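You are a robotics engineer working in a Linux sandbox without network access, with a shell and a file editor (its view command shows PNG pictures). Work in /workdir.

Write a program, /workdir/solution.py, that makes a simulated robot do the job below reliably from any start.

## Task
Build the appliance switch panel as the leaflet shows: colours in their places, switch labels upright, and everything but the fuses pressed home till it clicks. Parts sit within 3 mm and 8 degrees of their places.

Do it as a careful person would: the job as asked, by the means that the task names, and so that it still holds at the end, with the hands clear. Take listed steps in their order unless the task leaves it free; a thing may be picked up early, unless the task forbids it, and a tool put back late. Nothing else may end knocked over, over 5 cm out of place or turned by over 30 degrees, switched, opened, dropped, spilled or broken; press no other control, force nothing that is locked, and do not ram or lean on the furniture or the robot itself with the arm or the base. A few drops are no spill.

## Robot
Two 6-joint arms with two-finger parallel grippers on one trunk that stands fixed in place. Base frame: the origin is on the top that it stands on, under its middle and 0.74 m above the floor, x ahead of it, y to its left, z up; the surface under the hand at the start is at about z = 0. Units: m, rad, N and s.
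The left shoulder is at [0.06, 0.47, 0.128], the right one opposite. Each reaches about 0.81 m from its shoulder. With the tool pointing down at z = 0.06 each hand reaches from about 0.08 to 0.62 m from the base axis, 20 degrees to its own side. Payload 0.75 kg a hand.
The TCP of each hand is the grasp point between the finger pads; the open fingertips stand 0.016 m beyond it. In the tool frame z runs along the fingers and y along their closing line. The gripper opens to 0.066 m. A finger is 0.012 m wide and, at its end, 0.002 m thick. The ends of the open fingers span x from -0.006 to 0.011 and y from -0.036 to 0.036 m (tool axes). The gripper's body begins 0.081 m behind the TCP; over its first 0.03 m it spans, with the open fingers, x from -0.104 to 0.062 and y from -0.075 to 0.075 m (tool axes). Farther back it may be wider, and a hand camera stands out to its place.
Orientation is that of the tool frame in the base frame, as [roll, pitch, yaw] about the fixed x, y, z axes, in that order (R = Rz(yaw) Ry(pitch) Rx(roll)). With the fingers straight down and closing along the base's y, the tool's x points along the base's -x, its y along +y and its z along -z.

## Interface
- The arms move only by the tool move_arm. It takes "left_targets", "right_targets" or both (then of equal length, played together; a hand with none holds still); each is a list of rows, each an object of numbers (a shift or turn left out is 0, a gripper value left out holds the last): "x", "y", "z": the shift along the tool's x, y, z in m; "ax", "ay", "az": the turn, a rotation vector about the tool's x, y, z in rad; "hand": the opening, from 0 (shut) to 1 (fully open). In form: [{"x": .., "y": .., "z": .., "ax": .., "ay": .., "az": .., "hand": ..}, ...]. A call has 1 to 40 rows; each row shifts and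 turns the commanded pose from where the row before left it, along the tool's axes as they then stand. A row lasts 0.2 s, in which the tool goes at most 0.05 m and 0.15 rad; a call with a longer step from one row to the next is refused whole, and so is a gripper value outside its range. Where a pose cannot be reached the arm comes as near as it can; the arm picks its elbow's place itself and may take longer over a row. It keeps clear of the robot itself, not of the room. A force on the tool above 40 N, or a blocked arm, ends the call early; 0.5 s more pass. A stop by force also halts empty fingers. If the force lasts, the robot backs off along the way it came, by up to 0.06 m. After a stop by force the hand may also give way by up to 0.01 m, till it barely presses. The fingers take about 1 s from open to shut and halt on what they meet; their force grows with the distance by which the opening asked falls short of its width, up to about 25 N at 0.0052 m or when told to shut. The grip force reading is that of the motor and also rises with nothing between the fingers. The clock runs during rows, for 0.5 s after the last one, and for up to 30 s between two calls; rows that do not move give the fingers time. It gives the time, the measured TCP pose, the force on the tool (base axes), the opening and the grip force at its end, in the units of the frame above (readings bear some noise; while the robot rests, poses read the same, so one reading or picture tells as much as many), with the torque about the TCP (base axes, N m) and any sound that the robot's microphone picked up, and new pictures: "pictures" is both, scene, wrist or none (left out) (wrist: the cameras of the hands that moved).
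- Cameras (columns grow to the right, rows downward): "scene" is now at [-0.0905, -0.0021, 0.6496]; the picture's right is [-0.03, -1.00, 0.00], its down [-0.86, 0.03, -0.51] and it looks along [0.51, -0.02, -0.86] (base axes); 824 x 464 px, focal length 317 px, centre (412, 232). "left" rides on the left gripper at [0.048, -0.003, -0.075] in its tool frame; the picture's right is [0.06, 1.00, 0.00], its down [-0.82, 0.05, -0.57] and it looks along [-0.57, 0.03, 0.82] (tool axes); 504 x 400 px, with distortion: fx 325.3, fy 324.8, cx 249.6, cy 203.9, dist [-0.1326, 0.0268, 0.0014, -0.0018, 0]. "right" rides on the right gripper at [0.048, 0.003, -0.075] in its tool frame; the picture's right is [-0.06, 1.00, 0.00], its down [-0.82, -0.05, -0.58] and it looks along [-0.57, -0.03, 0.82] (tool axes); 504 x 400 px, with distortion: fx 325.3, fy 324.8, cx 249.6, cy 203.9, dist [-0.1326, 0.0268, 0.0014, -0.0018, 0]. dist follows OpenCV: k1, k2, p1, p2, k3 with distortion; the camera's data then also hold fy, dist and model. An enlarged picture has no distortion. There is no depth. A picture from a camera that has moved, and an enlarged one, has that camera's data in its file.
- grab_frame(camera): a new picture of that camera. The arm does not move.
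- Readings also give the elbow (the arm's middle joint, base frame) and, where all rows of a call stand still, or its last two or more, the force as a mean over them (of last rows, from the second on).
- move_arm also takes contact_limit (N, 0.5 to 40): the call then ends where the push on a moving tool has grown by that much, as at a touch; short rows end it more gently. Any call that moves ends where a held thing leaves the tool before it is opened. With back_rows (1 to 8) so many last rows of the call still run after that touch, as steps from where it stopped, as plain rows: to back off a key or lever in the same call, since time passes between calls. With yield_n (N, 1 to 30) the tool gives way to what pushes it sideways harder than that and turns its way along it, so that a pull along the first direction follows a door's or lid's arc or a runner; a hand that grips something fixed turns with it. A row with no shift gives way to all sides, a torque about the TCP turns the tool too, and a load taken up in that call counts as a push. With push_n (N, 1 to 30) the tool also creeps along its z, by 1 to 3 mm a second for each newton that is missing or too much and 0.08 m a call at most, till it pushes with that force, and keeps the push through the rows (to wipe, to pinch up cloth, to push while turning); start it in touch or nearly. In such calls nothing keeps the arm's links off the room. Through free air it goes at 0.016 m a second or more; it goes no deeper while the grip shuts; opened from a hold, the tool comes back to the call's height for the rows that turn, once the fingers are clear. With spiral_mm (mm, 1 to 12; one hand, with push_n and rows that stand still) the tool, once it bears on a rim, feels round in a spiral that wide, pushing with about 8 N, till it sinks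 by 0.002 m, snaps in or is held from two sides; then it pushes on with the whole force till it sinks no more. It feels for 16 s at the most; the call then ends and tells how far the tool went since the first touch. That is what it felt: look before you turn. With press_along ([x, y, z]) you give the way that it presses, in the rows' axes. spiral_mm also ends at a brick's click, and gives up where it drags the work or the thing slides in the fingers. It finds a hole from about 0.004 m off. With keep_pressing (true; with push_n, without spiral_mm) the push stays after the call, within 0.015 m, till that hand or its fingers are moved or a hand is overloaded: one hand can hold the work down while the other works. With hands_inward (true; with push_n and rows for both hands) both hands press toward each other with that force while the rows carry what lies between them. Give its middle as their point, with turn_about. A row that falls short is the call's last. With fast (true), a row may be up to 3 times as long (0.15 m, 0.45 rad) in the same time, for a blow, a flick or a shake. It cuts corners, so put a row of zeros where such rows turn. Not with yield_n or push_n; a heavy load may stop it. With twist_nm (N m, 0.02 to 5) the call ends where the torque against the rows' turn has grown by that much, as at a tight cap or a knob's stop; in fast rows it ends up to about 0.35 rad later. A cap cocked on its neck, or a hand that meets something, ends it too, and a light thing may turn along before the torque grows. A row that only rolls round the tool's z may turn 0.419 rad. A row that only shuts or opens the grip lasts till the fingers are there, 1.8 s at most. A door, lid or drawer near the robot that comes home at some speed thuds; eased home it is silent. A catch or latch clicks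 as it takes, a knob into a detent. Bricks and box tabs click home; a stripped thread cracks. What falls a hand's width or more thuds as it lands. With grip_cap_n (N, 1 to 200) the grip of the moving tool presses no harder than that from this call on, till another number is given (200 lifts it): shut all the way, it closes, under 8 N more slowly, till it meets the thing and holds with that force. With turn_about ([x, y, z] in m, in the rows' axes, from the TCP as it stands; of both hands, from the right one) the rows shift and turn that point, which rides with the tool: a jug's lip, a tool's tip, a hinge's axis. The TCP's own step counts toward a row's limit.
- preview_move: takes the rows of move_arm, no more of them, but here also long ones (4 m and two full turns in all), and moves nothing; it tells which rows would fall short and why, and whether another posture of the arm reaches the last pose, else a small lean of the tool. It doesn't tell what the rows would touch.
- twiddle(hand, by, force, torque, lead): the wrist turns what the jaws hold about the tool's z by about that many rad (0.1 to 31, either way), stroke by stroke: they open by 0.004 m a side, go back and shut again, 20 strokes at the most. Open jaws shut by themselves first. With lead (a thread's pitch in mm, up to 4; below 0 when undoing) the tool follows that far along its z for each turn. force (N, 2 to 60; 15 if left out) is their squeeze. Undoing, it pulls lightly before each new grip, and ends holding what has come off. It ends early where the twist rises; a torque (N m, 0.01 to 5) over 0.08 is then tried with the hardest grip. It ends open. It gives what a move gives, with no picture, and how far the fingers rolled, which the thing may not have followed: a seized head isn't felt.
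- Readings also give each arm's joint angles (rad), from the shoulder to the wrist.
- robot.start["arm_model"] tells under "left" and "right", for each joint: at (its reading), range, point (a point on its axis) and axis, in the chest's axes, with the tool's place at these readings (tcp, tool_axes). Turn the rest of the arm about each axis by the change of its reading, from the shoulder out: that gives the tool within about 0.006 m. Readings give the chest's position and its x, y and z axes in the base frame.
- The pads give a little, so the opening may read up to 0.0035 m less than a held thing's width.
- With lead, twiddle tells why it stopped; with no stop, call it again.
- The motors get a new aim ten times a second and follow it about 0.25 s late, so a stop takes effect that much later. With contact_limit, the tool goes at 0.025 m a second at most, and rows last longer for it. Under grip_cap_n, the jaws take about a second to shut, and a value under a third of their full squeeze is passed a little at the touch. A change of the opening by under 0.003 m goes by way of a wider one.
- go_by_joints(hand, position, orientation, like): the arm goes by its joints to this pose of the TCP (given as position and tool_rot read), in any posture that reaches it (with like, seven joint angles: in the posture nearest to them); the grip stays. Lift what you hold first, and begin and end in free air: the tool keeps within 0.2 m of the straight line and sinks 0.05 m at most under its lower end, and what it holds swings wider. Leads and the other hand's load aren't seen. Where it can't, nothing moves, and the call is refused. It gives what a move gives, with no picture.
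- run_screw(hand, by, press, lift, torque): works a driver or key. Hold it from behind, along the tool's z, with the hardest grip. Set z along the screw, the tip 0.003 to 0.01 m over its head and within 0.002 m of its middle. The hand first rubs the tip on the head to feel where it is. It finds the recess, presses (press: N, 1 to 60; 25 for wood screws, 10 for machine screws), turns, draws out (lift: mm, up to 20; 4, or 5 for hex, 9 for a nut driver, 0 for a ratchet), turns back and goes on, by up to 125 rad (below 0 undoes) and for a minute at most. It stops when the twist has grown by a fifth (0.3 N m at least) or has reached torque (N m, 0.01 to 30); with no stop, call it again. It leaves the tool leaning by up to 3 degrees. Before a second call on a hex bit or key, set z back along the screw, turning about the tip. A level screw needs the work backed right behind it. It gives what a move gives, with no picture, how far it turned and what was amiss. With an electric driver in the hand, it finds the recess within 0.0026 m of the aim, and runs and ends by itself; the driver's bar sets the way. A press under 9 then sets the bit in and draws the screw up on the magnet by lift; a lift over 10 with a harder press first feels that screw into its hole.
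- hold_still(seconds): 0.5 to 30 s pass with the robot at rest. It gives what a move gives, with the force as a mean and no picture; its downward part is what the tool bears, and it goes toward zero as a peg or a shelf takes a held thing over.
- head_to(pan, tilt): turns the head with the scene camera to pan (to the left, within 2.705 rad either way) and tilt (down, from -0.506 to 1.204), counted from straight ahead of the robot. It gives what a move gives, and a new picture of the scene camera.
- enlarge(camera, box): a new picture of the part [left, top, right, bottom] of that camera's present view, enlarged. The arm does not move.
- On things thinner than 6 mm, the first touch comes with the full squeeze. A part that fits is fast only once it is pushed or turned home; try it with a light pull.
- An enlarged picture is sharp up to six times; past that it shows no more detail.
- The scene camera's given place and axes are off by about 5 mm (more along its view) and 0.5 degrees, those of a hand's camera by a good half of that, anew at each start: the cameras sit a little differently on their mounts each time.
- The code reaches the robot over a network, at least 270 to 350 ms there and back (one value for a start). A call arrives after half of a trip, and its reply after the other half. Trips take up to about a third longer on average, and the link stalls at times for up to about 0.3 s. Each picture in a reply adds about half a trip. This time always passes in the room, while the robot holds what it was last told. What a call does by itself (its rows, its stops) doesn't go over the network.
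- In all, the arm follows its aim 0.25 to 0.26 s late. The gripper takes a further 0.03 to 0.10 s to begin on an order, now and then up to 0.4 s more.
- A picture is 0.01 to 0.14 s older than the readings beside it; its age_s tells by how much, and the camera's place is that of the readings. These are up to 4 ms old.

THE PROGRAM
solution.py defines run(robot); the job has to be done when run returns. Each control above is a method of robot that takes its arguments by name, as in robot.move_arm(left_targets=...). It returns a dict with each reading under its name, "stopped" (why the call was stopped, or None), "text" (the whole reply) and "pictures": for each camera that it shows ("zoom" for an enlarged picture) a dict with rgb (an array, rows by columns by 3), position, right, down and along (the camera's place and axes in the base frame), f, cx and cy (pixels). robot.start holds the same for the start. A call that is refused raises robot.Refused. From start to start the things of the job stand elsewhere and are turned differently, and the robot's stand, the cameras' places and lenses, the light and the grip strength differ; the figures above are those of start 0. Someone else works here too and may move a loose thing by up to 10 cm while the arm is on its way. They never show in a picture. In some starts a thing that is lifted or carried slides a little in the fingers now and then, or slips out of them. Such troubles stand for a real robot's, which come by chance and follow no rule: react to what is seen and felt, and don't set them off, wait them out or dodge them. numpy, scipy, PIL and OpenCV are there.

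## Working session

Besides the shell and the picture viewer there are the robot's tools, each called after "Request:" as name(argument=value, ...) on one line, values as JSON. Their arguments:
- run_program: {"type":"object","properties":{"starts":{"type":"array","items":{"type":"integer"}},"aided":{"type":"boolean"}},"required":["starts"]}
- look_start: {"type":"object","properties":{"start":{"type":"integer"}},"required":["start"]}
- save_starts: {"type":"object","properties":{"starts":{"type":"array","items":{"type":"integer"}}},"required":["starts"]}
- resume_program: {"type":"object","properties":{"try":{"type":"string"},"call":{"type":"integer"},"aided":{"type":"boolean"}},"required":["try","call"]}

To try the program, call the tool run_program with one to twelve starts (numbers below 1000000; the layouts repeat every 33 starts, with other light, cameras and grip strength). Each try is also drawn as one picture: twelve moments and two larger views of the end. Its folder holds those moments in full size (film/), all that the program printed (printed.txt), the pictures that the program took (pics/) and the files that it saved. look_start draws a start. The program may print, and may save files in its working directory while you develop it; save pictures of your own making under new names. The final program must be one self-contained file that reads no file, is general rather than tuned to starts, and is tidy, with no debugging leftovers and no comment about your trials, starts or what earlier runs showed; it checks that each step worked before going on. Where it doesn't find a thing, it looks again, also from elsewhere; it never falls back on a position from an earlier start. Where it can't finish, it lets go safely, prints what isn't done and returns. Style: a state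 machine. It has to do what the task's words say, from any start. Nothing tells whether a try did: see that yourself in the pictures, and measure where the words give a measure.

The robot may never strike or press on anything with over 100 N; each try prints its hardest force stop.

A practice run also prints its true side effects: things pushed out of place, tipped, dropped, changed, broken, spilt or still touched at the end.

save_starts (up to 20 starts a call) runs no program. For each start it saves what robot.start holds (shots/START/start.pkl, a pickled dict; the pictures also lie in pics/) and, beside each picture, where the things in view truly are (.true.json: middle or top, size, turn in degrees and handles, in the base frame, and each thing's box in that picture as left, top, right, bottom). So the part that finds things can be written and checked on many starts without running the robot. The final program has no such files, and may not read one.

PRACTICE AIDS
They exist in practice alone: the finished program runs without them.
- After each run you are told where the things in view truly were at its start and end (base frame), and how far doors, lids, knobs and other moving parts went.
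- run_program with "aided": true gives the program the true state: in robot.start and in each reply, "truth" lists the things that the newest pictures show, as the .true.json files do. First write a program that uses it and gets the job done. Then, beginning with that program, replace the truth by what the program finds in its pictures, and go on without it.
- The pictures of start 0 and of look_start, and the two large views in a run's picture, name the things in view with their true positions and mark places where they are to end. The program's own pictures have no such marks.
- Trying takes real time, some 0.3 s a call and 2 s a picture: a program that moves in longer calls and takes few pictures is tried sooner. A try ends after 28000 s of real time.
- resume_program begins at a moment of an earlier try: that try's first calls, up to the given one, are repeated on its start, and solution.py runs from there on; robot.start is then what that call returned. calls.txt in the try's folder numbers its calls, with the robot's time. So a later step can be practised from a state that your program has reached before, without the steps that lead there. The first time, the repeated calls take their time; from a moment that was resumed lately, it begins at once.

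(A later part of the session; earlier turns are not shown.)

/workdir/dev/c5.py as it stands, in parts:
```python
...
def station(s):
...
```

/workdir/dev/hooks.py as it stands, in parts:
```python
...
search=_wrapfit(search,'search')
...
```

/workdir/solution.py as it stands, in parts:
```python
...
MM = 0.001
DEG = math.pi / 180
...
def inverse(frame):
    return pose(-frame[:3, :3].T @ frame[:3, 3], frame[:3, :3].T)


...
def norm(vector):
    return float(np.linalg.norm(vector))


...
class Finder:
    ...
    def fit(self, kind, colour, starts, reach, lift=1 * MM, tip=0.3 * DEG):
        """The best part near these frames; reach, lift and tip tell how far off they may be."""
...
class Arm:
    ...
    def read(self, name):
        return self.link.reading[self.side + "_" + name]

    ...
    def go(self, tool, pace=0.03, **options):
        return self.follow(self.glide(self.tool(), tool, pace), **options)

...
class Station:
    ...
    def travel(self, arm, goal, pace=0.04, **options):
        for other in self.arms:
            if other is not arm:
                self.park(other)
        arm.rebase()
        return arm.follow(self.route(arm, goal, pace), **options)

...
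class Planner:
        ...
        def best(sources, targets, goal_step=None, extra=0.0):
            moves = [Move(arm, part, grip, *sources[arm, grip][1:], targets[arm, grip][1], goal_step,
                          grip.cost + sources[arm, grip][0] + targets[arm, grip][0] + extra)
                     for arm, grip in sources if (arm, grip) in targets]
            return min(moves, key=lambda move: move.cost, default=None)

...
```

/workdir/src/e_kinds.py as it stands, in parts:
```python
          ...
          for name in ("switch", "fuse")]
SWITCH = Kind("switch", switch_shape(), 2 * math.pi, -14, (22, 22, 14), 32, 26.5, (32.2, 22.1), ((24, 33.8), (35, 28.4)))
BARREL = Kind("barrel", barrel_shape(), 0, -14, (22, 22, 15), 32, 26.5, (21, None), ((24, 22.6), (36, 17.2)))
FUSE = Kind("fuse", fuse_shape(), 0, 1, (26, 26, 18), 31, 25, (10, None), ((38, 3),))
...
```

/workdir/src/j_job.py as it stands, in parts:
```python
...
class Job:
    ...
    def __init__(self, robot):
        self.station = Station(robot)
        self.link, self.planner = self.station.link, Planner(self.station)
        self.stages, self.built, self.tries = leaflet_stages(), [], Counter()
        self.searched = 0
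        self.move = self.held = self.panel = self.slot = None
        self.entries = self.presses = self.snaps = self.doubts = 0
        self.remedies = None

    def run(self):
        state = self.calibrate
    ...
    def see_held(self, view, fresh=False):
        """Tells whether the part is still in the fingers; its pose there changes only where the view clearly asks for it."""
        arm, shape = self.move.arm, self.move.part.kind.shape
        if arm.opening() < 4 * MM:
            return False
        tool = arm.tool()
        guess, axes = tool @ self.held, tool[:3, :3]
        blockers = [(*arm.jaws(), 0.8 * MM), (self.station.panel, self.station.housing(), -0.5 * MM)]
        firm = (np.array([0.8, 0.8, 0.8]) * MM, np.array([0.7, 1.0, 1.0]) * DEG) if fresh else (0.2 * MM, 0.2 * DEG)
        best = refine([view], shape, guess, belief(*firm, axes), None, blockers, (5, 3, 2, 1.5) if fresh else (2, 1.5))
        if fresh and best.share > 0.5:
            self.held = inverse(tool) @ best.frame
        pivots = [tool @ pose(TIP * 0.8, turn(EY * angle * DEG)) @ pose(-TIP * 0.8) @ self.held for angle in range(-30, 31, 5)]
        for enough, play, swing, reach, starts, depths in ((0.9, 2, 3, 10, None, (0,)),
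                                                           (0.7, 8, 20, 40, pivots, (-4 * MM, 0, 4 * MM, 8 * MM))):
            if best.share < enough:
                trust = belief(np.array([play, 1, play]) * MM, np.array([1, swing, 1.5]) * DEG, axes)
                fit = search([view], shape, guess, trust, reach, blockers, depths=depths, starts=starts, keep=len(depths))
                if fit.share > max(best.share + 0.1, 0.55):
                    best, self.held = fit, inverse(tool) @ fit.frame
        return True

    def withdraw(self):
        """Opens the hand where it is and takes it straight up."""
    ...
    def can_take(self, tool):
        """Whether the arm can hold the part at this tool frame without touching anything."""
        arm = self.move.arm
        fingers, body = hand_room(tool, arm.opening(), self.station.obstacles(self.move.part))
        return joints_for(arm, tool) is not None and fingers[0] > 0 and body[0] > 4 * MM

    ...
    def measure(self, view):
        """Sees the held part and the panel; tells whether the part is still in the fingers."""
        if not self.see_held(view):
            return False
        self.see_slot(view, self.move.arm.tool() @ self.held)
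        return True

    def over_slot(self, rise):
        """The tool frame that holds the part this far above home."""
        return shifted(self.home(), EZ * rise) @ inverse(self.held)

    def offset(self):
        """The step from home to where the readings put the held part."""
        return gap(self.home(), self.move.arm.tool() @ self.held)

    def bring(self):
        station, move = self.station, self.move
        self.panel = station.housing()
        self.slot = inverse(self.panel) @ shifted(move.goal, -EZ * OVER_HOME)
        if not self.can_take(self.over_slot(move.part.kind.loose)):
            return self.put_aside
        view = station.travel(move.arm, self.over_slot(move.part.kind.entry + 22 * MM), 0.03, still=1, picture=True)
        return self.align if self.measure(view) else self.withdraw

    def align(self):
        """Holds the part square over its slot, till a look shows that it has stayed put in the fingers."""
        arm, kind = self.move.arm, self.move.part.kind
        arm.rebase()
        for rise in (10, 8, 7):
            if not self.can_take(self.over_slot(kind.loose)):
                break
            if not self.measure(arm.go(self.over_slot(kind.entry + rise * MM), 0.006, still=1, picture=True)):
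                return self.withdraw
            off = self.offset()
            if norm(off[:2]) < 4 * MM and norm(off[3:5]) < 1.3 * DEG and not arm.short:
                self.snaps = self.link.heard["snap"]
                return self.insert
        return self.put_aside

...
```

```bash
cd /workdir && cat dev/hooks.py dev/sm.py dev/x8.py dev/build.py dev/lg.sh dev/sf.py; ls runs; nproc; free -g
```

```text
# ---- dev hooks
import pickle, time, os, json, traceback
np.set_printoptions(linewidth=200,suppress=True,precision=1)
U=np.array([1e3,1e3,1e3,1/DEG,1/DEG,1/DEG])
class _Dev: n=0; log=[]; fits=[]; depth=0; out=None; shapes={}; events=[]; job=None; infit=False; state=''
def say(*a):
    if _Dev.out is None: _Dev.out=open('log.txt','w',buffering=1)
    print(f'[{_Dev.n}]',*a,file=_Dev.out)
_call=Link.call
def _hcall(self,control,**kw):
    r=_call(self,control,**kw); _Dev.n+=1
    d={k:v for k,v in r.items() if k not in('pictures','text','truth')}; d['pics']={c:{k:v for k,v in p.items() if k!='rgb'} for c,p in (r.get('pictures') or {}).items()}
    for c,p in (r.get('pictures') or {}).items():
        p['name']=f'{_Dev.n:04d}_{c}'
        if c!='zoom': cv2.imwrite('p'+p['name']+'.jpg',np.ascontiguousarray(p['rgb'])[:,:,::-1],[cv2.IMWRITE_JPEG_QUALITY,97,cv2.IMWRITE_JPEG_SAMPLING_FACTOR,cv2.IMWRITE_JPEG_SAMPLING_FACTOR_444])
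    d['call']=control; d['kw']=kw; d['n']=_Dev.n; _Dev.log.append(d)
    known=('time','left_','right_','chest','head','left joints allow','right joints allow','truth','scene','left:','right:','zoom','stops so far','taken','every row')
    extra=[l for l in r['text'].split('\n') if l.strip() and not l.startswith(known)]
    if extra and control!='enlarge': say('   !!',' | '.join(extra)[:260])
    return r
Link.call=_hcall
_vinit=View.__init__
def _hview(self,picture,frame):
    _vinit(self,picture,frame); self.name=picture.get('name','start'); self.meta={k:v for k,v in picture.items() if k!='rgb'}
View.__init__=_hview
_bv=Station.bench_view
def _hbv(self):
    v=_bv(self); v.name=f'{_Dev.n:04d}_bench'; cv2.imwrite('p'+v.name+'.jpg',v.rgb[:,:,::-1],[cv2.IMWRITE_JPEG_QUALITY,95,cv2.IMWRITE_JPEG_SAMPLING_FACTOR,cv2.IMWRITE_JPEG_SAMPLING_FACTOR_444])
    _Dev.events.append(dict(n=_Dev.n,what='bench',view=(v.name,v.meta,v.frame),cal=self.calibration.state.copy(),joints=[a.joints() for a in self.arms],fixtures={k:f for k,(s,f) in self.fixtures.items()},
        known=[(p.kind.name,p.colour,p.frame) for p in self.parts],built=[str(s) for s in _Dev.job.built])); return v
Station.bench_view=_hbv
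def _sh(s):
    key=(len(s.rows),len(s.solids),float(np.abs(s.rows).sum()),float(np.abs(np.vstack(s.corners)).sum()) if s.corners else 0)
    if key not in _Dev.shapes: _Dev.shapes[key]=('SHAPE',{k:(list(v) if isinstance(v,list) else v) for k,v in s.__dict__.items()})
    return _Dev.shapes[key]
def _flat(o):
    if isinstance(o,Shape): return _sh(o)
    if isinstance(o,(list,tuple)): return type(o)(_flat(x) for x in o)
    if isinstance(o,dict): return {k:_flat(v) for k,v in o.items()}
    return o
_last=[None]
def _wrapfit(fn,name):
    def w(views,shape,*a,**k):
        _Dev.depth+=1
        try: f=fn(views,shape,*a,**k)
        finally: _Dev.depth-=1
        if _Dev.depth==0 and not(name=='refine' and _Dev.infit):
            _last[0]=f; _Dev.fits.append(dict(n=_Dev.n,fn=name,views=[(v.name,v.meta,v.frame) for v in views],shape=_sh(shape),a=_flat(a),k=_flat(k),frame=f.frame,share=f.share,count=f.count))
        return f
    return w
search=_wrapfit(search,'search')
_ff=Finder.fit
def _hff(self,kind,colour,starts,*a,**k):
    _Dev.infit=True; p=_ff(self,kind,colour,starts,*a,**k); _Dev.infit=False; v=self.view
    if 'bench' not in v.name:
        if len(starts)==1 or p.score>GOOD: say('  fit',kind.name,p.colour,'%.2f'%p.score,gap(starts[0],p.frame)*U)
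        _Dev.fits.append(dict(n=_Dev.n,fn='fit',views=[(v.name,v.meta,v.frame)],shape=_sh(kind.shape),a=(),k=dict(blockers=_flat(self.blockers[8:9])),frame=p.frame,share=p.score,count=0))
    return p
Finder.fit=_hff
def _state(name):
    fn=getattr(Job,name)
    def w(self):
        _Dev.job=self; _Dev.state=name; t=time.process_time(); nxt=fn(self); m=self.move; x=''
        if name=='plan' and nxt==self.approach:
            T=m.frame@m.grip.tool; G=m.goal@m.grip.tool
            x='== %s %s -> %s | %s tilt %.0f yaw %.0f>%.0f open %.0f cost %.1f at %s'%(m.part.colour,m.part.kind.name,m.step or 'bench %s'%m.goal[:2,3],m.arm.side,math.asin(np.clip(T[:3,2]@turn(EZ*tool_heading(T))[:,0],-1,1))/DEG,tool_heading(T)/DEG,tool_heading(G)/DEG,m.opening*1e3,m.cost,(m.frame[:3,3]*1e3).round())+' elb %.2f %.2f'%(solve_joints(m.arm.shoulder,T)[2],solve_joints(m.arm.shoulder,G)[2])
        if name in('survey','search'):
            x='%d parts, missing %s, clutter %s'%(len(self.station.parts),[(k.name,c) for k,c in self.missing()],[(f[:2,3]*1e3).round().tolist() for s,f in self.station.clutter])
        if name=='calibrate': x=str(self.station.calibration.state[36:48]*np.r_[U,U])+str({k:(f[:2,3]*1e3).round() for k,(s,f) in self.station.fixtures.items()})
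        if name=='audit' and nxt!=self.survey: x='%s unclicked %d'%(m.step,self.unclicked())
        if name=='audit' and self.doubts: x+=' doubts %d'%self.doubts
        if name=='grasp': x='opening %.1f'%(m.arm.opening()*1e3)+(' held %s'%(gap(inverse(m.grip.tool),self.held)*U) if nxt!=self.withdraw else '')
        if name=='inspect' and _last[0]: x='share %.2f %s'%(_last[0].share,gap(np.eye(4),inverse(self.home())@_last[0].frame)*U)
        say(name,'>',getattr(nxt,'__name__',None),x,'(%.0fs)'%(time.process_time()-t) if time.process_time()-t>5 else ''); return nxt
    w.__name__=name; setattr(Job,name,w)
for _n in [n for n,f in vars(Job).items() if callable(f) and f.__code__.co_argcount==1 and n not in('run','pending','wanted','missing','stage','__init__','home','offset','snapped','unclicked','clear_off')]: _state(_n)
refine=_wrapfit(refine,'refine')
_sheld=Job.see_held
def _hheld(self,view,**k):
    h=self.held; n=len(_Dev.fits); r=_sheld(self,view,**k); d=gap(h,self.held)*U; self._hs=' '.join('%.2f'%f['share'] for f in _Dev.fits[n:])
    if k or not r or norm(d)>1e-6: say('  held',r,self._hs,d)
    return r
Job.see_held=_hheld
_meas=Job.measure
def _hmeas(self,view):
    f=_meas(self,view)
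    if f: say('  rel',self._hs,'| %.2f'%_last[0].share,self.offset()*U,'F',np.array(self.move.arm.read('contact_force')).round())
    return f
Job.measure=_hmeas
_creep=Arm.creep
def _hcreep(self,point,shift,twist=0.,rub=0.,**k):
    a=self.tip(); v=_creep(self,point,shift,twist,rub,**k); J=_Dev.job
    say('  creep',np.asarray(shift)*1e3,'rub %.1f'%(rub*1e3) if rub else '','>',(self.tip()-a)*1e3,*(('rel',(J.offset()*U)[[0,1,2,5]]) if _Dev.state=='insert' else ()),'F',np.array(self.read('contact_force')).round()); return v
Arm.creep=_hcreep
_ph=Job.push_home
def _hph(self,spot,owed,most):
    a=_Dev.n; _ph(self,spot,owed,most); arm=self.move.arm; s=arm.side; L=[d for d in _Dev.log[a:] if s+'_position' in d]; out=[]
    for d in L:
        T=pose(d[s+'_position'],Rotation.from_euler('xyz',d[s+'_tool_rot']).as_matrix()); q=solve_joints(arm.shoulder,T,arm.joints()[5],stretch=True)
        h=(carry(arm.calibration.tool(arm,q),TIP)[2]-spot[2])*1e3; out.append('%.1f/%.0f%s'%(h,d[s+'_contact_force'][2],'*'+d['heard'].replace(', ','+') if d.get('heard') else ''))
    say('  push',self.move.step.kind.name,self.move.step.y,'owed',owed,':',' '.join(out))
Job.push_home=_hph
def dump():
    pickle.dump(_Dev.log,open('log.pkl','wb')); pickle.dump(_Dev.fits,open('fits.pkl','wb')); pickle.dump(_Dev.events,open('events.pkl','wb'))
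def guarded(fn):
    def run(robot):
        try: fn(robot)
        except Exception: say(traceback.format_exc()); print(traceback.format_exc()[-600:])
        finally: dump()
    return run
# sm.py RUN... : one line per move
import sys,re,glob
for run in sys.argv[1:]:
  for d in sorted(glob.glob(f'/workdir/runs/{run}*')):
    print('#',d.split('/')[-1]); cur=None; n0=0
    def flush():
        if cur: print(cur)
    for l in open(d+'/log.txt'):
        m=re.match(r'\[(\d+)\] (.*)',l)
        if not m: print(l.rstrip()[:150]); continue
        n,t=m.groups()
        if t.startswith('plan > approach'):
            flush(); g=re.search(r'== (\S+) (.*?) -> (.*?) \| (\w)\w+ tilt (\S+)',t); cur=f"{n} {g[1]} {g[2]}{' >bench' if 'bench' in g[3] else ''} {g[4]}{g[5]}:"
        elif cur is None: continue
        elif '!!' in t:
            s=re.search(r'heard: ([\w, ]+)',t)
            if s: cur+=' ['+s[1].strip()+']'
            if 'stopped' in t.lower(): cur+=' [STOP@%s %s]'%(n,re.sub(r'.*[Ss]topped:? ?','',t)[:28])
            if 'out of reach' in t: cur+=' [OOR]'
        elif 'rub' in t: cur+='r'
        elif 'bear' in t: cur+='b'
        elif t.strip().startswith('held'):
            v=[float(x) for x in re.findall(r'-?\d+\.\d*',t.split('[')[-1])]
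            if 'False' in t: cur+=' LOST'
            elif max(map(abs,v))>2: cur+=' slid%s'%[round(x) for x in v]
        else:
            g=re.match(r'(\w+) > (\w+)',t)
            if g:
                normal={('approach','grasp'):'',('grasp','bring'):'',('bring','align'):'',('align','insert'):' I',('insert','release'):'',('release','press'):' P',('press','inspect'):'',('inspect','audit'):' ok',('audit','survey'):'',('survey','plan'):'',('release','inspect'):'',('withdraw','survey'):''}
                cur+=normal.get(g.groups(),' %s>%s'%g.groups())
                if g[1] in('survey','search') and 'missing []' not in t: cur+=' miss'+re.sub(r"[' ]",'',re.search(r'missing (\[.*?\]), cl',t)[1])[:60]
    flush()
PUSHES=(15,)
_ls=leaflet_stages
class X: proto=0
def leaflet_stages():
    s=_ls(); out=[s[0][1:],s[2][2:]]
    if X.proto==2: out.append(s[3][1:])
    if X.proto: out+=[s[4][2:],s[5][2:]]
    return out
class Lab:
    def __init__(s,J):
        s.J=J; s.S=J.station; s.L=J.link; s.arm=s.S.arms[1]; s.P=s.S.housing()
        def cost(t):
            s.rot=tool_rot(90*DEG,t*DEG); return strain(s.arm,s.at(37,20,10),.85)+((t-5)/24)**2
        t=min(range(0,36,5),key=cost); cost(t); say('LAB tilt',t)
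        v=s.S.travel(s.arm,s.at(37,-30,62),hand=OPEN,still=1,picture=True); p=s.S.see_panel(s.arm,v); s.P=s.S.housing() if p is None else p
    def net(s): return sum(x.count('snap')-x.count('pop') for x in s.L.sounds)-sum(st.kind is not FUSE for st in s.J.built)
    def at(s,x,y,z): return pose(carry(s.P,np.array([x,y,z])*MM)-s.rot@(TIP-EX*np.clip(s.rot[2,0]*30,-5,5)*MM),s.rot)
    def exact(s,T):
        s.arm.go(T,.006,free=False)
        for _ in range(2):
            m=carry(T,TIP)-s.arm.tip()
            if norm(m[:2])<1.3*MM and abs(m[2])<2.5*MM: break
            s.arm.creep(s.arm.tip(),m*(1,1,abs(m[2])>2*MM),free=False)
    def up(s):
        T=s.arm.tool(); z=s.at(0,0,54 if X.proto else 38)[2,3]
        if T[2,3]<z-3*MM: s.arm.go(shifted(T,EZ*(z-T[2,3])),.01,free=False)
        s.arm.rebase()
    def reach(s,x,y,z,opening):
        s.arm.go(s.at(x,y,54 if X.proto else 38),.015,hand=opening*MM,still=3); s.exact(s.at(x,y,z))
    def push(s,d,step,most,stop,dz=1):
        n=len(s.L.sounds); k=0; rest=s.arm.aim; z=s.arm.tip()
        while k*step<most and not any(s.L.heard(w,n) for w in stop) and not s.arm.short and norm(s.arm.tip()-z)<dz: s.arm.bear(d*step,still=1); k+=1
        s.last='%.0fN F%s moved %s'%(k*step,np.array(s.arm.read('contact_force')).round(),(s.arm.tip()-z)*1e3); s.mid=list(s.L.sounds[n:])
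        if not s.arm.short: s.arm.send([rest])
    def poke(s,name,x,y,z,opening,most=15,stop=('snap',),wide=0):
        n=len(s.L.sounds); s.reach(x,y,z+6,opening+wide)
        if wide: s.arm.send([],hand=opening*MM,still=1)
        s.arm.go(s.at(x,y,z),.003,free=False,still=1); s.push(-EZ,3,most,stop); h=(s.arm.tip()[2]-carry(s.at(x,y,z),TIP)[2])*1e3
        s.arm.creep(s.arm.tip(),EZ*5*MM,free=False)
        if wide: s.arm.send([],hand=(opening+wide)*MM)
        s.up(); say('## poke',name,s.last,'h%.1f'%h,s.mid,'all',s.L.sounds[n:],'net',s.net())
    def flange(s,y,**k): s.poke('flange%d'%y,37,y,10,23.2 if X.proto else 22.6,wide=7,**k)
    def yoke(s,y,**k): s.poke('yoke%d'%y,37,y,8,38,**k)
    def cap(s,y,**k): s.poke('cap%d'%y,37,y,42,8,**k)
    def cover(s,y,**k): s.poke('cover%d'%y,37,y,13.5,43,**k)
    def grip(s,y,z,width):
        n=len(s.L.sounds); s.reach(37,y,z,width+9); s.arm.settle(); s.arm.send([],hand=0,still=2); s.g='grip %.1f %s'%(s.arm.opening()*1e3,s.L.sounds[n:]); return n
    def let(s,width):
        s.arm.send([],hand=(width+9)*MM,still=1); s.up()
    def shove(s,y,z,width,d,step=1.5):
        n=s.grip(y,z,width); s.last=s.mid=''
        if not s.L.heard('pop',n): s.push(np.array(d,float),step,24,('pop',),5*MM)
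        s.let(width); say('## shove',y,z,d,s.g,s.last,s.mid,'all',s.L.sounds[n:],'net',s.net())
    def lift(s,y,z,width):
        n=s.grip(y,z,width); s.arm.send([],still=1,picture=True); z0=s.arm.tip()[2]; a=_Dev.n
        for _ in range(4):
            if s.arm.tip()[2]-z0>2.5*MM: break
            s.arm.creep(s.arm.tip(),EZ*3*MM,free=False,still=1)
        s.arm.send([],still=1,picture=True); h=s.arm.tip()[2]-z0; b=_Dev.n; mid=list(s.L.sounds[n:])
        if h>4*MM: s.arm.creep(s.arm.tip(),-EZ*(h-3*MM),free=False)
        s.let(width); say('## lift',y,z,s.g,'by %.1f'%(h*1e3),'pics',a,b,mid,'all',s.L.sounds[n:],'net',s.net())
    def fix(s,*acts):
        for act in acts:
            if s.net()>=0: break
            act()
def _identify(B,y,lift):
    o=-60-y
    if X.proto==0:
        A=[lambda:B.flange(y),lambda:B.flange(o)]
        B.fix(*A,*([lambda:(B.lift(y,14,21),B.flange(y))] if lift else []),lambda:B.yoke(y),lambda:B.yoke(15),*A)
    elif X.proto==1:
        A=[lambda:B.cap(y),lambda:B.flange(y)]
        B.fix(*A,*([lambda:(B.lift(y,30,22),B.cap(y))] if lift else []),lambda:B.yoke(y),lambda:B.yoke(15),lambda:B.flange(o),lambda:B.flange(y))
    else:
        B.fix(lambda:B.cap(y),lambda:B.cover(y),lambda:(B.lift(y,30,22),B.cap(y)),lambda:B.cover(15),lambda:(B.lift(20,5,52),B.cover(15)),lambda:B.cap(y))
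def audit(self):
    if sum(x.count('snap')-x.count('pop') for x in self.link.sounds)<sum(st.kind is not FUSE for st in self.built) and self.move.step.kind is CAP:
        say('## real press popped',self.move.step,self.link.sounds[self.since:]); B=Lab(self); _identify(B,self.move.step.y,X.lift); B.up()
    return self.survey
Job.audit=audit
def finish(self):
    if self.pending(): say('## pending',[str(p) for p in self.pending()])
    B=Lab(self); say('## start net',B.net()); T=lambda:self.link.reading['time']
    if X.proto==0:
        trials=[(lambda:B.flange(-45,most=30,stop=('pop',)),-45),(lambda:B.yoke(55,most=27,stop=('pop',)),-45),(lambda:B.shove(-45,15,21,(1,0,0)),-45),
            (lambda:B.shove(-15,15,21,(0,1,0)),-15),(lambda:B.shove(15,2,46,(1,0,0)),-15),(lambda:B.shove(-15,15,21,(0,0,1)),-15),(lambda:B.shove(15,2,46,(0,0,1)),-45),
            (lambda:B.shove(-45,15,21,(0,-1,0)),-45),(lambda:B.shove(-15,15,21,(-1,0,0)),-15)]
    else:
        trials=[(lambda:B.cap(-45,most=30,stop=('pop',)),-45),(lambda:B.cap(-15,most=30,stop=('pop',)),-15)]*2+[(lambda:B.shove(-15,30,22,(1,0,0),1),-15),(lambda:B.shove(-45,30,22,(0,1,0),1),-45)]
    for k,(act,y) in enumerate(trials):
        if T()>1150 or B.net()<-1: break
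        act(); _identify(B,y,(k+X.lift)%2)
    self.station.park(B.arm)
Job.finish=finish
def run(robot):
    import re
    m=re.search(r'start(\d+)',os.getcwd()); k=int(m[1]) if m else int(robot.start['pictures']['scene']['rgb'].sum())
    order=[4,6,10,11,13,15,37,39,43,44,46,48]; i=order.index(k) if k in order else k%12
    X.proto=[0,1,2,1,0,2,1,2,0,2,1,0][i]; X.lift=i//6; say('## proto',X.proto,X.lift,os.getcwd())
    Job(robot).run()
import sys,glob
parts=[open(f).read().rstrip('\n')+'\n\n\n' for f in sorted(glob.glob('/workdir/src/*.py'))]
if len(sys.argv)>1: parts+=[open('/workdir/dev/hooks.py').read()]+[open(f).read() for f in sys.argv[1:]]+['\nrun=guarded(run)\n']
src=''.join(parts).rstrip('\n')+'\n'; compile(src,'solution.py','exec'); open('/workdir/solution.py','w').write(src); print(len(src.split('\n')),'lines')
#!/bin/bash
# lg.sh RUN from to [grep -v pattern]
awk -v a=$2 -v b=$3 '{n=substr($1,2)+0; if(n>=a&&n<=b)print}' /workdir/runs/$1/log.txt | grep -Ev "${4:-^$}" | cut -c1-${W:-130} | sed 's/  */ /g' | head -${N:-70}
exec(open('/workdir/dev/vt.py').read())
# sf.py RUN mode(p=pics,f=fits,c=cropped fits) scale n...
run,mode,k=sys.argv[1],sys.argv[2],float(sys.argv[3]); ns=[int(a) for a in sys.argv[4:]]
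showpics(run,ns,k) if mode=='p' else showfits(loadfits(run),ns,k,mode=='c')
002_start1
003_start0
004_start0
005_start0
006_start0
006_start12
006_start7
007_start0
008_start0
009_start1
009_start10
009_start11
009_start14
009_start17
009_start19
009_start3
009_start5
010_start10
011_start0
011_start1
011_start10
012_start0
012_start10
013_start1
013_start10
014_start0
014_start1
014_start10
014_start3
015_start0
015_start2
016_start10
016_start11
016_start13
016_start15
016_start37
016_start39
016_start4
016_start43
016_start44
016_start46
016_start48
016_start6
2
               total        used        free      shared  buff/cache   available
Mem:               3           0           3           0           0           3
Swap:              0           0           0
```

```bash
cd /workdir && cat src/c_vision.py
```

```text
# ---------------------------------------------------------------- edge models

class Shape:
    """A rigid thing as edges that a camera can see and convex solids that hide edges. Built in mm."""

    def __init__(self, spacing):
        self.spacing = spacing
        self.rows = np.zeros((0, 16))
        self.walls = []
        self.solids = []
        self.corners = []

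    def _add(self, points, along, face_a, face_b, bright, weight):
        n = len(points)
        parts = [np.broadcast_to(p, (n, 3)) for p in (np.asarray(points) * MM, along, face_a, face_b, bright)]
        self.rows = np.vstack([self.rows, np.column_stack(parts + [np.full(n, weight)])])

    def line(self, a, b, face_a, face_b, bright=(0, 0, 0), weight=1.0, count=None):
        """A straight edge between two faces; bright points to its brighter side where that is known."""
        a, b = np.array(a, float), np.array(b, float)
        n = count or max(2, round(norm(b - a) / self.spacing))
        share = (np.arange(n) + 1.0) / (n + 1)
        self._add(a + share[:, None] * (b - a), unit(b - a), face_a, face_b, bright, weight)

    def rect(self, centre, size, faces=((0, 1), (0, 1)), bright=0, weight=1.0, rot=None):
        """A level rectangle between two faces, each given by the outward and upward part of its normal."""
        rot = np.eye(3) if rot is None else rot
        half = np.array([size[0], size[1], 0.0]) / 2
        for out, side in ((EX, EY), (-EX, EY), (EY, EX), (-EY, EX)):
            self.line(centre + rot @ ((out - side) * half), centre + rot @ ((out + side) * half),
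                      *(rot @ (out * a + EZ * b) for a, b in faces), rot @ out * bright, weight)

    def ring(self, centre, diameter, faces=((0, 1), (0, 1)), bright=0, weight=1.0):
        n = max(12, round(math.pi * diameter / self.spacing))
        angle = (np.arange(n) + 0.5) * 2 * math.pi / n
        out = np.column_stack([np.cos(angle), np.sin(angle), np.zeros(n)])
        self._add(centre + out * diameter / 2, np.cross(EZ, out), *(out * a + EZ * b for a, b in faces),
                  out * bright, weight)

    def posts(self, size, low, high, weight=1.0, bevel=0.0):
        """The four upright edges of a box, each split in two by a bevel."""
        for sx, sy in product((-1, 1), repeat=2):
            x, y, slant = sx * size[0] / 2, sy * size[1] / 2, unit(np.array([sx, sy, 0.0]))
            edges = [(x, y - sy * bevel, EX * sx, slant), (x - sx * bevel, y, slant, EY * sy)]
            for x, y, face_a, face_b in edges if bevel else [(x, y, EX * sx, EY * sy)]:
                self.line((x, y, low), (x, y, high), face_a, face_b, weight=weight)

    def wall(self, diameter, low, high, weight=1.0, at=(0, 0)):
        """The wall of an upright cylinder, whose outline depends on the viewpoint."""
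        n = max(2, round((high - low) / self.spacing))
        heights = low + (np.arange(n) + 1.0) / (n + 1) * (high - low)
        self.walls.append((np.array([at[0], at[1], 0.0]) * MM, diameter / 2 * MM, heights * MM, weight))

    def tier(self, size, low, high, under=0.0, over=0.0, weight=1.0, at=(0, 0)):
        """A drum (size is its diameter) or a box with bevels at its foot and top; None leaves that end bare."""
        rim = self.ring if np.isscalar(size) else self.rect
        size, slant, levels = np.array(size, float), math.sqrt(0.5), []
        for z, bevel, up in ((low, under, -1), (high, over, 1)):
            if bevel:
                rim((*at, z), size - 2 * bevel, ((0, up), (slant, slant * up)), weight=weight)
                rim((*at, z - up * bevel), size, ((1, 0), (slant, slant * up)), weight=weight)
            elif bevel is not None:
                rim((*at, z), size, ((0, up), (1, 0)), weight=weight)
            levels += [(z, size - 2 * (bevel or 0)), (z - up * (bevel or 0), size)]
        if size.ndim:
            self.posts(size, levels[1][0], levels[3][0], weight, min(over or under or 0, 0.5))
            outline = np.array(list(product((-0.5, 0.5), repeat=2)))
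        else:
            self.wall(size, levels[1][0], levels[3][0], weight, at)
            outline = np.array([(math.cos(a), math.sin(a)) for a in np.arange(16) * math.pi / 8]) / 2
        self.solid([(*(point + at), z) for z, width in levels for point in outline * width])

    def solid(self, points):
        points = np.asarray(points, float) * MM
        self.solids.append(np.unique(ConvexHull(points).equations.round(7), axis=0))
        self.corners.append(points)

    def box(self, size, low, high, at=(0, 0)):
        self.solid([(at[0] + sx * size[0] / 2, at[1] + sy * size[1] / 2, z)
                    for sx, sy, z in product((-1, 1), (-1, 1), (low, high))])

    def join(self, other, frame):
        """Takes in another upright shape at this frame."""
        rows = other.rows.copy()
        rows[:, :15] = (rows[:, :15].reshape(-1, 3) @ frame[:3, :3].T).reshape(-1, 15)
        rows[:, :3] += frame[:3, 3]
        self.rows = np.vstack([self.rows, rows])
        self.walls += [(carry(frame, at), *rest) for at, *rest in other.walls]
        self.solids += [planes @ inverse(frame) for planes in other.solids]
        self.corners += [carry(frame, points) for points in other.corners]
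        return self

    def edges(self, eye):
        """Rows of point, direction, two faces, bright side and weight that face the eye."""
        sight = unit(eye - self.rows[:, :3])
        facing = np.sort([(sight * self.rows[:, 6:9]).sum(1), (sight * self.rows[:, 9:12]).sum(1)], axis=0)
        alike = (self.rows[:, 6:9] * self.rows[:, 9:12]).sum(1)
        rows = self.rows.copy()
        rows[(facing[0] > 0.1) & (alike > 0.5) & (alike < 0.9), 15] *= 0.25
        found = [rows[facing[1] > np.where(alike > 0.9, 0.12, 0.0)]]
        for at, radius, heights, weight in self.walls:
            away = norm((eye - at)[:2])
            if away < 1.2 * radius:
                continue
            for sign in (-1, 1):
                angle = math.atan2(*(eye - at)[1::-1]) + sign * math.acos(radius / away)
                rows = np.zeros((len(heights), 16))
                rows[:, :3] = at + radius * np.array([math.cos(angle), math.sin(angle), 0]) + heights[:, None] * EZ
                rows[:, 3:6], rows[:, 15] = EZ, weight
                found.append(rows)
        return np.vstack(found)

    def hides(self, eye, points, margin):
        """Which of the points lie behind the solids, grown by margin, as seen from the eye."""
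        hidden = np.zeros(len(points), bool)
        rays = points - eye
        ways = unit(rays)
        for planes, corners in zip(self.solids, self.corners):
            middle = corners.mean(0)
            radius = np.linalg.norm(corners - middle, axis=1).max() + 2 * abs(margin)
            near = ~hidden & ((ways @ (middle - eye)) ** 2 > norm(middle - eye) ** 2 - radius ** 2)
            rate = rays[near] @ planes[:, :3].T
            rate[np.abs(rate) < 1e-12] = 1e-12
            reach = -(planes[:, :3] @ eye + planes[:, 3] - margin) / rate
            enter = np.where(rate < 0, reach, 0).max(1)
            hidden[near] = enter < np.minimum(np.where(rate > 0, reach, 9).min(1), 1)
        return hidden

    def distance(self, points, limit):
        """How far each point lies outside the solids, up to limit; too little near their edges, never too much."""
        out = np.full(len(points), limit)
        every = np.vstack(self.corners)
        close = np.flatnonzero(((points > every.min(0) - limit) & (points < every.max(0) + limit)).all(1))
        for planes, corners in zip(self.solids, self.corners) if len(close) else ():
            near = close[((points[close] > corners.min(0) - limit) & (points[close] < corners.max(0) + limit)).all(1)]
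            out[near] = np.minimum(out[near], (points[near] @ planes[:, :3].T + planes[:, 3]).max(1))
        return out


class View:
    """A picture with its lens and the frame of its camera (x right, y down, z ahead)."""

    def __init__(self, picture, frame):
        self.rgb = np.ascontiguousarray(picture["rgb"])
        self.soft = cv2.GaussianBlur(self.rgb.astype(np.float32), (0, 0), 0.7)
        self.focal = np.array([picture["f"], picture.get("fy", picture["f"])], float)
        self.centre = np.array([picture["cx"], picture["cy"]], float) - 0.5
        self.dist = np.array(picture["dist"], float) if picture.get("dist") is not None else np.zeros(5)
        self.size = np.array(self.rgb.shape[1::-1])
        self.frame = frame
        self._maps = None

    @property
    def eye(self):
        return self.frame[:3, 3]

    def crop(self, pixel, radius):
        """The part of this view round a pixel, and where its corner lies."""
        left, top = np.clip(np.round(pixel - radius), 0, self.size - 8).astype(int)
        right, bottom = np.clip(np.round(pixel + radius), (left + 8, top + 8), self.size).astype(int)
        part = copy.copy(self)
        part.rgb, part.soft = self.rgb[top:bottom, left:right], self.soft[top:bottom, left:right]
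        part.centre, part.size, part._maps = self.centre - (left, top), np.array([right - left, bottom - top]), None
        return part, np.s_[top:bottom, left:right]

    def scale(self, point):
        """Pixels to the metre at a point."""
        return self.focal[0] / max((point - self.eye) @ self.frame[:3, 2], 0.02)

    def outline(self, things, grow=0):
        """A mask of the pixels that these pairs of shape and frame cover, grown by so many pixels."""
        mask = np.zeros(self.size[::-1], np.uint8)
        for shape, frame in things:
            for corners in shape.corners:
                points = carry(frame, corners)
                depth = (points - self.eye) @ self.frame[:3, 2]
                if depth.max() > 0.02 and depth.min() < 0.02:
                    front, back = points[depth >= 0.02, None], points[depth < 0.02]
                    share = (depth[depth >= 0.02, None] - 0.02) / (depth[depth >= 0.02, None] - depth[depth < 0.02])
                    points = np.vstack([front[:, 0], (front + share[..., None] * (back - front)).reshape(-1, 3)])
                if depth.max() > 0.02:
                    hull = cv2.convexHull(np.round(self.project(points) * 8).astype(np.int32))
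                    cv2.fillConvexPoly(mask, hull, 1, shift=3)
        return grown(mask, grow)

    def project(self, points):
        local = (np.atleast_2d(points) - self.eye) @ self.frame[:3, :3]
        x, y = np.clip(local[:, :2] / np.maximum(local[:, 2:], 1e-4), -4, 4).T
        k1, k2, p1, p2, _ = self.dist
        r2 = x * x + y * y
        radial = 1 + k1 * r2 + k2 * r2 * r2
        bent = np.column_stack([x * radial + 2 * p1 * x * y + p2 * (r2 + 2 * x * x),
                                y * radial + p1 * (r2 + 2 * y * y) + 2 * p2 * x * y])
        return bent * self.focal + self.centre

    def rays(self, pixels):
        plain = (np.atleast_2d(pixels) - self.centre) / self.focal
        plain = cv2.undistortPoints(plain[:, None, :].astype(np.float64), np.eye(3), self.dist)[:, 0]
        return unit(np.column_stack([plain, np.ones(len(plain))])) @ self.frame[:3, :3].T

    def on_level(self, pixels, height):
        rays = self.rays(pixels)
        return self.eye + rays * (height - self.eye[2]) / np.minimum(rays[:, 2:], -1e-3)

    def inside(self, pixels, border=3):
        return ((pixels > border) & (pixels < self.size - 1 - border)).all(-1)

    def colours(self, pixels):
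        pixels = np.asarray(pixels, np.float32)
        grid = pixels.reshape(len(pixels), -1, 2)
        out = cv2.remap(self.soft, grid[..., 0], grid[..., 1], cv2.INTER_LINEAR, borderMode=cv2.BORDER_REPLICATE)
        return out.reshape(pixels.shape[:-1] + (3,))

    def edge_maps(self):
        """How edge-like each pixel is across twelve directions: brightening, then either way."""
        if self._maps is None:
            gx, gy = (cv2.Sobel(self.soft, -1, *d, ksize=3, scale=1 / 8) for d in ((1, 0), (0, 1)))
            floor = edge_floor(self.soft.mean(2))
            total = np.sqrt((gx * gx + gy * gy).mean(2)) + 1e-3
            rising, falling, either = [], [], []
            for angle in np.arange(12) * math.pi / 12:
                slope = gx * math.cos(angle) + gy * math.sin(angle)
                size = np.sqrt((slope * slope).mean(2))
                like = (size / total) ** 8 * size ** 2 / (size ** 2 + 2 * floor ** 2)
                up = slope.sum(2) > 0
                for maps, layer in ((rising, like * up), (falling, like * ~up), (either, like)):
                    maps.append(cv2.GaussianBlur(layer.astype(np.float32), (0, 0), 1.6))
            self._maps = np.array(rising + falling + either)
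        return self._maps


def grown(mask, pixels):
    disc = cv2.getStructuringElement(cv2.MORPH_ELLIPSE, (2 * round(abs(pixels)) + 1,) * 2)
    return (cv2.dilate if pixels > 0 else cv2.erode)(mask.astype(np.uint8), disc).astype(bool)


def edge_floor(brightness):
    return 1.0 + 0.016 * brightness


class Trace:
    """The edge points of a shape that one view should show, and where the picture has edges near them."""

    def __init__(self, view, shape, frame, blockers=()):
        eye = carry(inverse(frame), view.eye)
        rows = shape.edges(eye)
        rows = rows[~shape.hides(eye, rows[:, :3], -0.25 * MM)]
        points = carry(frame, rows[:, :3])
        keep = view.inside(view.project(points)) & ((points - view.eye) @ view.frame[:3, 2] > 0.02)
        for other, place, margin in blockers:
            back = inverse(place)
            keep[keep] = ~other.hides(carry(back, view.eye), carry(back, points[keep]), margin)
        self.view, self.rows = view, rows[keep]
        self.place(frame)

    def place(self, frame):
        view, rot = self.view, frame[:3, :3]
        self.points = carry(frame, self.rows[:, :3])
        self.pixels = view.project(self.points)
        run = view.project(self.points + self.rows[:, 3:6] @ rot.T * 1e-4) - self.pixels
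        self.along = unit(run)
        self.across = self.along[:, ::-1] * (1, -1)
        side = view.project(self.points + self.rows[:, 12:15] @ rot.T * 1e-4) - self.pixels
        self.sign = np.sign((side * self.across).sum(1).round(9))
        self.weight = self.rows[:, 15]

    def measure(self, reach):
        """Offset to the likeliest edge within reach pixels of each point, and how clear that edge is."""
        steps = np.arange(-math.ceil(reach) - 2, math.ceil(reach) + 2.1, 0.5)
        line = self.pixels[:, None] + steps[None, :, None] * self.across[:, None]
        profile = sum(self.view.colours(line + k * self.along[:, None]) for k in (-1.5, 0, 1.5)) / 3
        slope = profile[:, 2:] - profile[:, :-2]
        size = np.sqrt((slope * slope).mean(2))
        floor = edge_floor(profile[:, 1:-1].mean(2))
        left, mid, right = size[:, :-2], size[:, 1:-1], size[:, 2:]
        offset = steps[2:-2] + 0.25 * (left - right) / np.minimum(left - 2 * mid + right, -1e-6)
        clear = mid ** 2 / (mid ** 2 + 2 * floor[:, 1:-1] ** 2) * (mid >= left) * (mid > right)
        clear *= self.sign[:, None] * slope[:, 1:-1].sum(2) >= 0
        merit = clear * (mid + 1e-6) ** 0.3 * np.exp(-(steps[2:-2] / reach) ** 2) * (np.abs(offset) < reach + 0.5)
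        best = (np.arange(len(merit)), merit.argmax(1))
        found = merit[best] > 0
        return offset[best] * found, clear[best] * found

    def slopes(self, pivot):
        """Pixels across each edge for a shift of the shape and a turn about the pivot."""
        view = self.view
        local = (self.points - view.eye) @ view.frame[:3, :3]
        side = self.across * view.focal / local[:, 2:]
        shift = np.column_stack([side, -(side * local[:, :2]).sum(1) / local[:, 2]]) @ view.frame[:3, :3].T
        return np.hstack([shift, np.cross(self.points - pivot, shift)])


class Fit:
    """A fitted frame, the share of its expected edges that were found and what they tell about it."""

    def __init__(self, frame, share=0.0, count=0, told=None):
        self.frame, self.share, self.count = frame, share, count
        self.told = np.zeros((6, 6)) if told is None else told


def belief(shift, angle, axes=None):
    """The information matrix of a guess that is good to these spreads along and about the axes."""
    axes = np.kron(np.eye(2), np.eye(3) if axes is None else axes)
    spread = np.r_[np.broadcast_to(shift, 3), np.broadcast_to(angle, 3)]
    return axes @ np.diag(spread ** -2.0) @ axes.T


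def refine(views, shape, frame, trust, guess=None, blockers=(), reaches=(5, 3, 2, 1.5)):
    """Moves the frame till the shape's edges lie on those of the views; trust ties it to the guess."""
    guess = frame if guess is None else guess
    fit = Fit(frame)
    for reach in reaches:
        traces = [t for t in (Trace(v, shape, frame, blockers) for v in views) if len(t.rows)]
        if not traces:
            return Fit(frame)
        for _ in range(3):
            slopes = np.vstack([t.slopes(frame[:3, 3]) for t in traces])
            offset, clear = np.hstack([t.measure(reach) for t in traces])
            weight = np.hstack([t.weight for t in traces])
            step, pull = np.zeros(6), trust @ gap(frame, guess)
            for _ in range(4):
                miss = offset - slopes @ step
                scale = 0.3 * reach
                vote = weight * clear / (1 + (miss / scale) ** 2) ** 1.5 / (3 * scale) ** 2
                told = (slopes.T * vote) @ slopes
                step = np.linalg.solve(told + trust, (slopes.T * vote) @ offset + pull)
            frame = nudged(frame, step)
            for trace in traces:
                trace.place(frame)
        hit = np.minimum(1.5 * clear, 1) * np.exp(-(miss / 1.2) ** 2)
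        fit = Fit(frame, float(hit @ weight / weight.sum()), len(weight), told)
    return fit


def slide(view, shape, frame, blockers, reach):
    """The best score of the shape's edges when slid up to reach pixels, and the frame swung there."""
    trace = Trace(view, shape, frame, blockers)
    if len(trace.rows) < 12:
        return 0.0, frame
    pick = np.linspace(0, len(trace.rows) - 1, min(len(trace.rows), 260)).astype(int)
    sign = trace.sign[pick]
    across = trace.across[pick] * np.where(sign < 0, -1, 1)[:, None]
    layer = np.round(np.arctan2(across[:, 1], across[:, 0]) * 12 / math.pi).astype(int) % 24
    layer = np.where(sign == 0, 24 + layer % 12, layer)
    maps, reach = view.edge_maps(), int(reach)
    score = np.zeros((2 * reach + 1, 2 * reach + 1), np.float32)
    width, height = view.size
    for (u, v), k, weight in zip(np.round(trace.pixels[pick]).astype(int), layer, trace.weight[pick]):
        u0, v0 = max(u - reach, 0), max(v - reach, 0)
        u1, v1 = min(u + reach + 1, width), min(v + reach + 1, height)
        score[v0 - v + reach:v1 - v + reach, u0 - u + reach:u1 - u + reach] += weight * maps[k, v0:v1, u0:u1]
    dv, du = np.unravel_index(score.argmax(), score.shape)
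    middle = trace.pixels.mean(0)
    before, after = view.rays([middle, middle + (du - reach, dv - reach)])
    swing = pose(view.eye) @ pose(rot=turn(np.cross(before, after))) @ pose(-view.eye)
    return float(score.max() / trace.weight[pick].sum()), swing @ frame


def search(views, shape, guess, trust, reach, blockers=(), rolls=(0,), depths=(0,), starts=None, keep=3):
    """Finds the shape near the guess: slides it over the first view, then refines the best places."""
    view, tried = views[0], []
    for start, roll, depth in product(starts or [guess], rolls, depths):
        sight = unit(start[:3, 3] - view.eye)
        tried.append(slide(view, shape, nudged(start, np.r_[sight * depth, sight * roll]), blockers, reach))
    tried.sort(key=lambda t: -t[0])
    fits = [refine(views, shape, frame, trust, guess, blockers) for _, frame in tried[:keep]]
    return max(fits, key=lambda f: f.share)
```

```bash
cd /workdir && python3 - <<'E'
import re,glob,collections
import numpy as np
S=collections.defaultdict(list); P=collections.defaultdict(list); I=collections.defaultdict(list); A=collections.defaultdict(list)
for f in sorted(glob.glob('runs/014*/log.txt')+glob.glob('runs/016*/log.txt')):
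    kind=None
    for l in open(f):
        m=re.search(r'== \S+ (.*?) ->',l)
        if m: kind=m[1]
        m=re.search(r'rel ([\d. ]+)\| ([\d.]+)',l)
        if m: S[kind].append(max(map(float,m[1].split()))); P[kind].append(float(m[2]))
        m=re.search(r'inspect > \w+ share ([\d.]+)',l)
        if m: I[kind].append(float(m[1]))
        m=re.search(r'  fit (.*?) \S+ ([\d.]+) \[',l)
        if m: A[m[1]].append(float(m[2]))
for n,D in (('held',S),('panel',P),('inspect',I),('approach',A)):
    print(n)
    for k,v in D.items(): print('  ',k,len(v),np.percentile(v,[0,5,25,50,95]).round(2))
E
```

```text
held
   switch yoke 12 [0.71 0.74 0.78 0.8  0.9 ]
   fuse yoke 48 [0.8  0.85 0.89 0.9  0.95]
   switch 48 [0.67 0.68 0.72 0.74 0.83]
   barrel 120 [0.63 0.65 0.72 0.75 0.81]
   switch cover 16 [0.16 0.2  0.74 0.82 0.86]
   fuse cover 24 [0.88 0.88 0.9  0.91 0.94]
   fuse 93 [0.74 0.79 0.83 0.86 0.91]
   cap 84 [0.71 0.74 0.79 0.81 0.88]
panel
   switch yoke 12 [0.9  0.91 0.94 0.96 0.98]
   fuse yoke 48 [0.85 0.86 0.89 0.92 0.98]
   switch 48 [0.75 0.78 0.85 0.88 0.93]
   barrel 120 [0.74 0.78 0.82 0.85 0.93]
   switch cover 16 [0.23 0.53 0.78 0.8  0.83]
   fuse cover 24 [0.73 0.75 0.8  0.82 0.96]
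   fuse 93 [0.72 0.75 0.79 0.82 0.88]
   cap 84 [0.76 0.79 0.81 0.84 0.9 ]
inspect
   switch yoke 4 [0.88 0.88 0.9  0.9  0.93]
   fuse yoke 16 [0.89 0.93 0.95 0.95 0.97]
   switch 19 [0.74 0.74 0.76 0.8  0.86]
   barrel 43 [0.7  0.73 0.78 0.81 0.85]
   switch cover 4 [0.93 0.93 0.94 0.94 0.96]
   fuse cover 8 [0.92 0.93 0.96 0.96 0.98]
   fuse 32 [0.82 0.84 0.86 0.87 0.92]
   cap 42 [0.77 0.78 0.8  0.82 0.87]
approach
   switch yoke 8 [0.82 0.83 0.85 0.86 0.91]
   fuse yoke 32 [0.87 0.88 0.9  0.91 0.94]
   switch 39 [0.   0.73 0.76 0.78 0.82]
   barrel 99 [0.   0.71 0.76 0.8  0.85]
   switch cover 10 [0.79 0.8  0.84 0.9  0.97]
   fuse cover 16 [0.81 0.84 0.9  0.94 0.96]
   fuse 80 [0.   0.06 0.75 0.8  0.88]
   cap 70 [0.   0.81 0.86 0.89 0.94]
```

```bash
cd /workdir && python3 - <<'E'
import re
p='src/j_job.py'; s=open(p).read()
s=s.replace('''                if fit.share > max(best.share + 0.1, 0.55):
                    best, self.held = fit, inverse(tool) @ fit.frame
        return True
''','''                if fit.share > max(best.share + 0.1, 0.55):
                    best, self.held = fit, inverse(tool) @ fit.frame
        self.sure = best.share > 0.5
        return True
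''')
s=s.replace('''        self.remedies = None

    def run(self):''','''        self.remedies, self.sure = None, False

    def run(self):''')
s=s.replace('''        if not self.can_take(self.over_slot(move.part.kind.loose)):
            return self.put_aside
        view = station.travel(move.arm, self.over_slot(move.part.kind.entry + 22 * MM), 0.03, still=1, picture=True)
        return self.align if self.measure(view) else self.withdraw
''','''        for _ in range(2):
            if not self.can_take(self.over_slot(move.part.kind.loose)):
                break
            view = station.travel(move.arm, self.over_slot(move.part.kind.entry + 22 * MM), 0.03, still=1, picture=True)
            if not self.measure(view):
                return self.withdraw
            if self.sure and norm(self.offset()[:2]) < 25 * MM:
                return self.align
        return self.put_aside
''')
s=s.replace('''            if not self.can_take(self.over_slot(kind.loose)):
                break
            if not self.measure(arm.go(''','''            if not self.sure or not self.can_take(self.over_slot(kind.loose)):
                break
            if not self.measure(arm.go(''')
s=s.replace("if norm(off[:2]) < 4 * MM and norm(off[3:5]) < 1.3 * DEG and not arm.short:","if norm(off[:2]) < 4 * MM and norm(off[3:5]) < 1.3 * DEG and self.sure and not arm.short:")
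open(p,'w').write(s)
p='src/e_kinds.py'; s=open(p).read()
s=s.replace("(22, 22, 14), 32, 26.5,","(22, 22, 14), 32, 27.3,").replace("(22, 22, 15), 32, 26.5,","(22, 22, 15), 32, 27.3,")
open(p,'w').write(s)
p='dev/sm.py'; s=open(p).read()
s=s.replace("        elif 'bear' in t: cur+='b'\n","        elif t.strip().startswith('push'): cur+=' p%d'%(len(t.split(':')[1].split())-3)\n")
s=s.replace("('withdraw','survey'):''}","('withdraw','survey'):'',('withdraw','audit'):'',('shake','mend'):'',('mend','audit'):''}")
s=s.replace("                if g[1] in('survey'","                if g[1]=='audit' and g[2]!='survey': cur+='('+re.sub(r'^\\w+ > \\w+ \\w+ ','',t).replace('for place ','').replace('unclicked ','u').strip()+')'\n                if g[1] in('survey'")
open(p,'w').write(s)
E
python3 dev/build.py dev/none.py && python3 -m pyflakes solution.py 2>/dev/null | head; cat dev/none.py; python3 dev/sm.py 014_start3 | cut -c1-160 | head -30
```

```text
2262 lines

# 014_start3
38 grey switch yoke r25: I P [snap] ok miss[(fuse,black)]
68 grey fuse yoke r20: I P [snap] ok miss[(fuse,black)]
100 orange switch l20: approach>withdraw survey>search miss[(fuse,black)] search>plan
112 blue switch l25: I P [snap] ok
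143 green switch r26: grasp>withdraw
158 yellow switch l40: I P [snap] [pop] inspect>press inspect>press inspect>press ok
244 orange switch l20: I P [snap, snap] ok
273 green switch r21: I P [snap] ok
305 orange barrel l25: I P [snap] ok
335 blue barrel l30: I P [snap] ok
363 green barrel r5: I P [snap] ok
395 yellow barrel >bench l5: grasp>set_down set_down>withdraw
416 yellow barrel r5: I P [snap] [pop] inspect>press inspect>press inspect>press ok
499 white switch cover r0: slid[-1, 0, 0, 0, -3, 0] slid[-1, 0, 0, 0, -6, 0] I P [snap] ok
530 white fuse cover r5: I P [snap, snap] ok
561 brown fuse r5: I ok
586 black fuse r5: slid[-2, 0, 0, 0, -1, 0] I ok
613 brown fuse r5: I ok
638 red fuse r5: I ok
664 black cap r10: I P [snap] ok
697 black cap r5: I P [snap, pop] inspect>press inspect>press inspect>press ok
789 black cap r5: I P [snap] ok
827 black cap r5: I P [snap] [pop] inspect>press [pop] [snap] ok survey>finish finish>None
```

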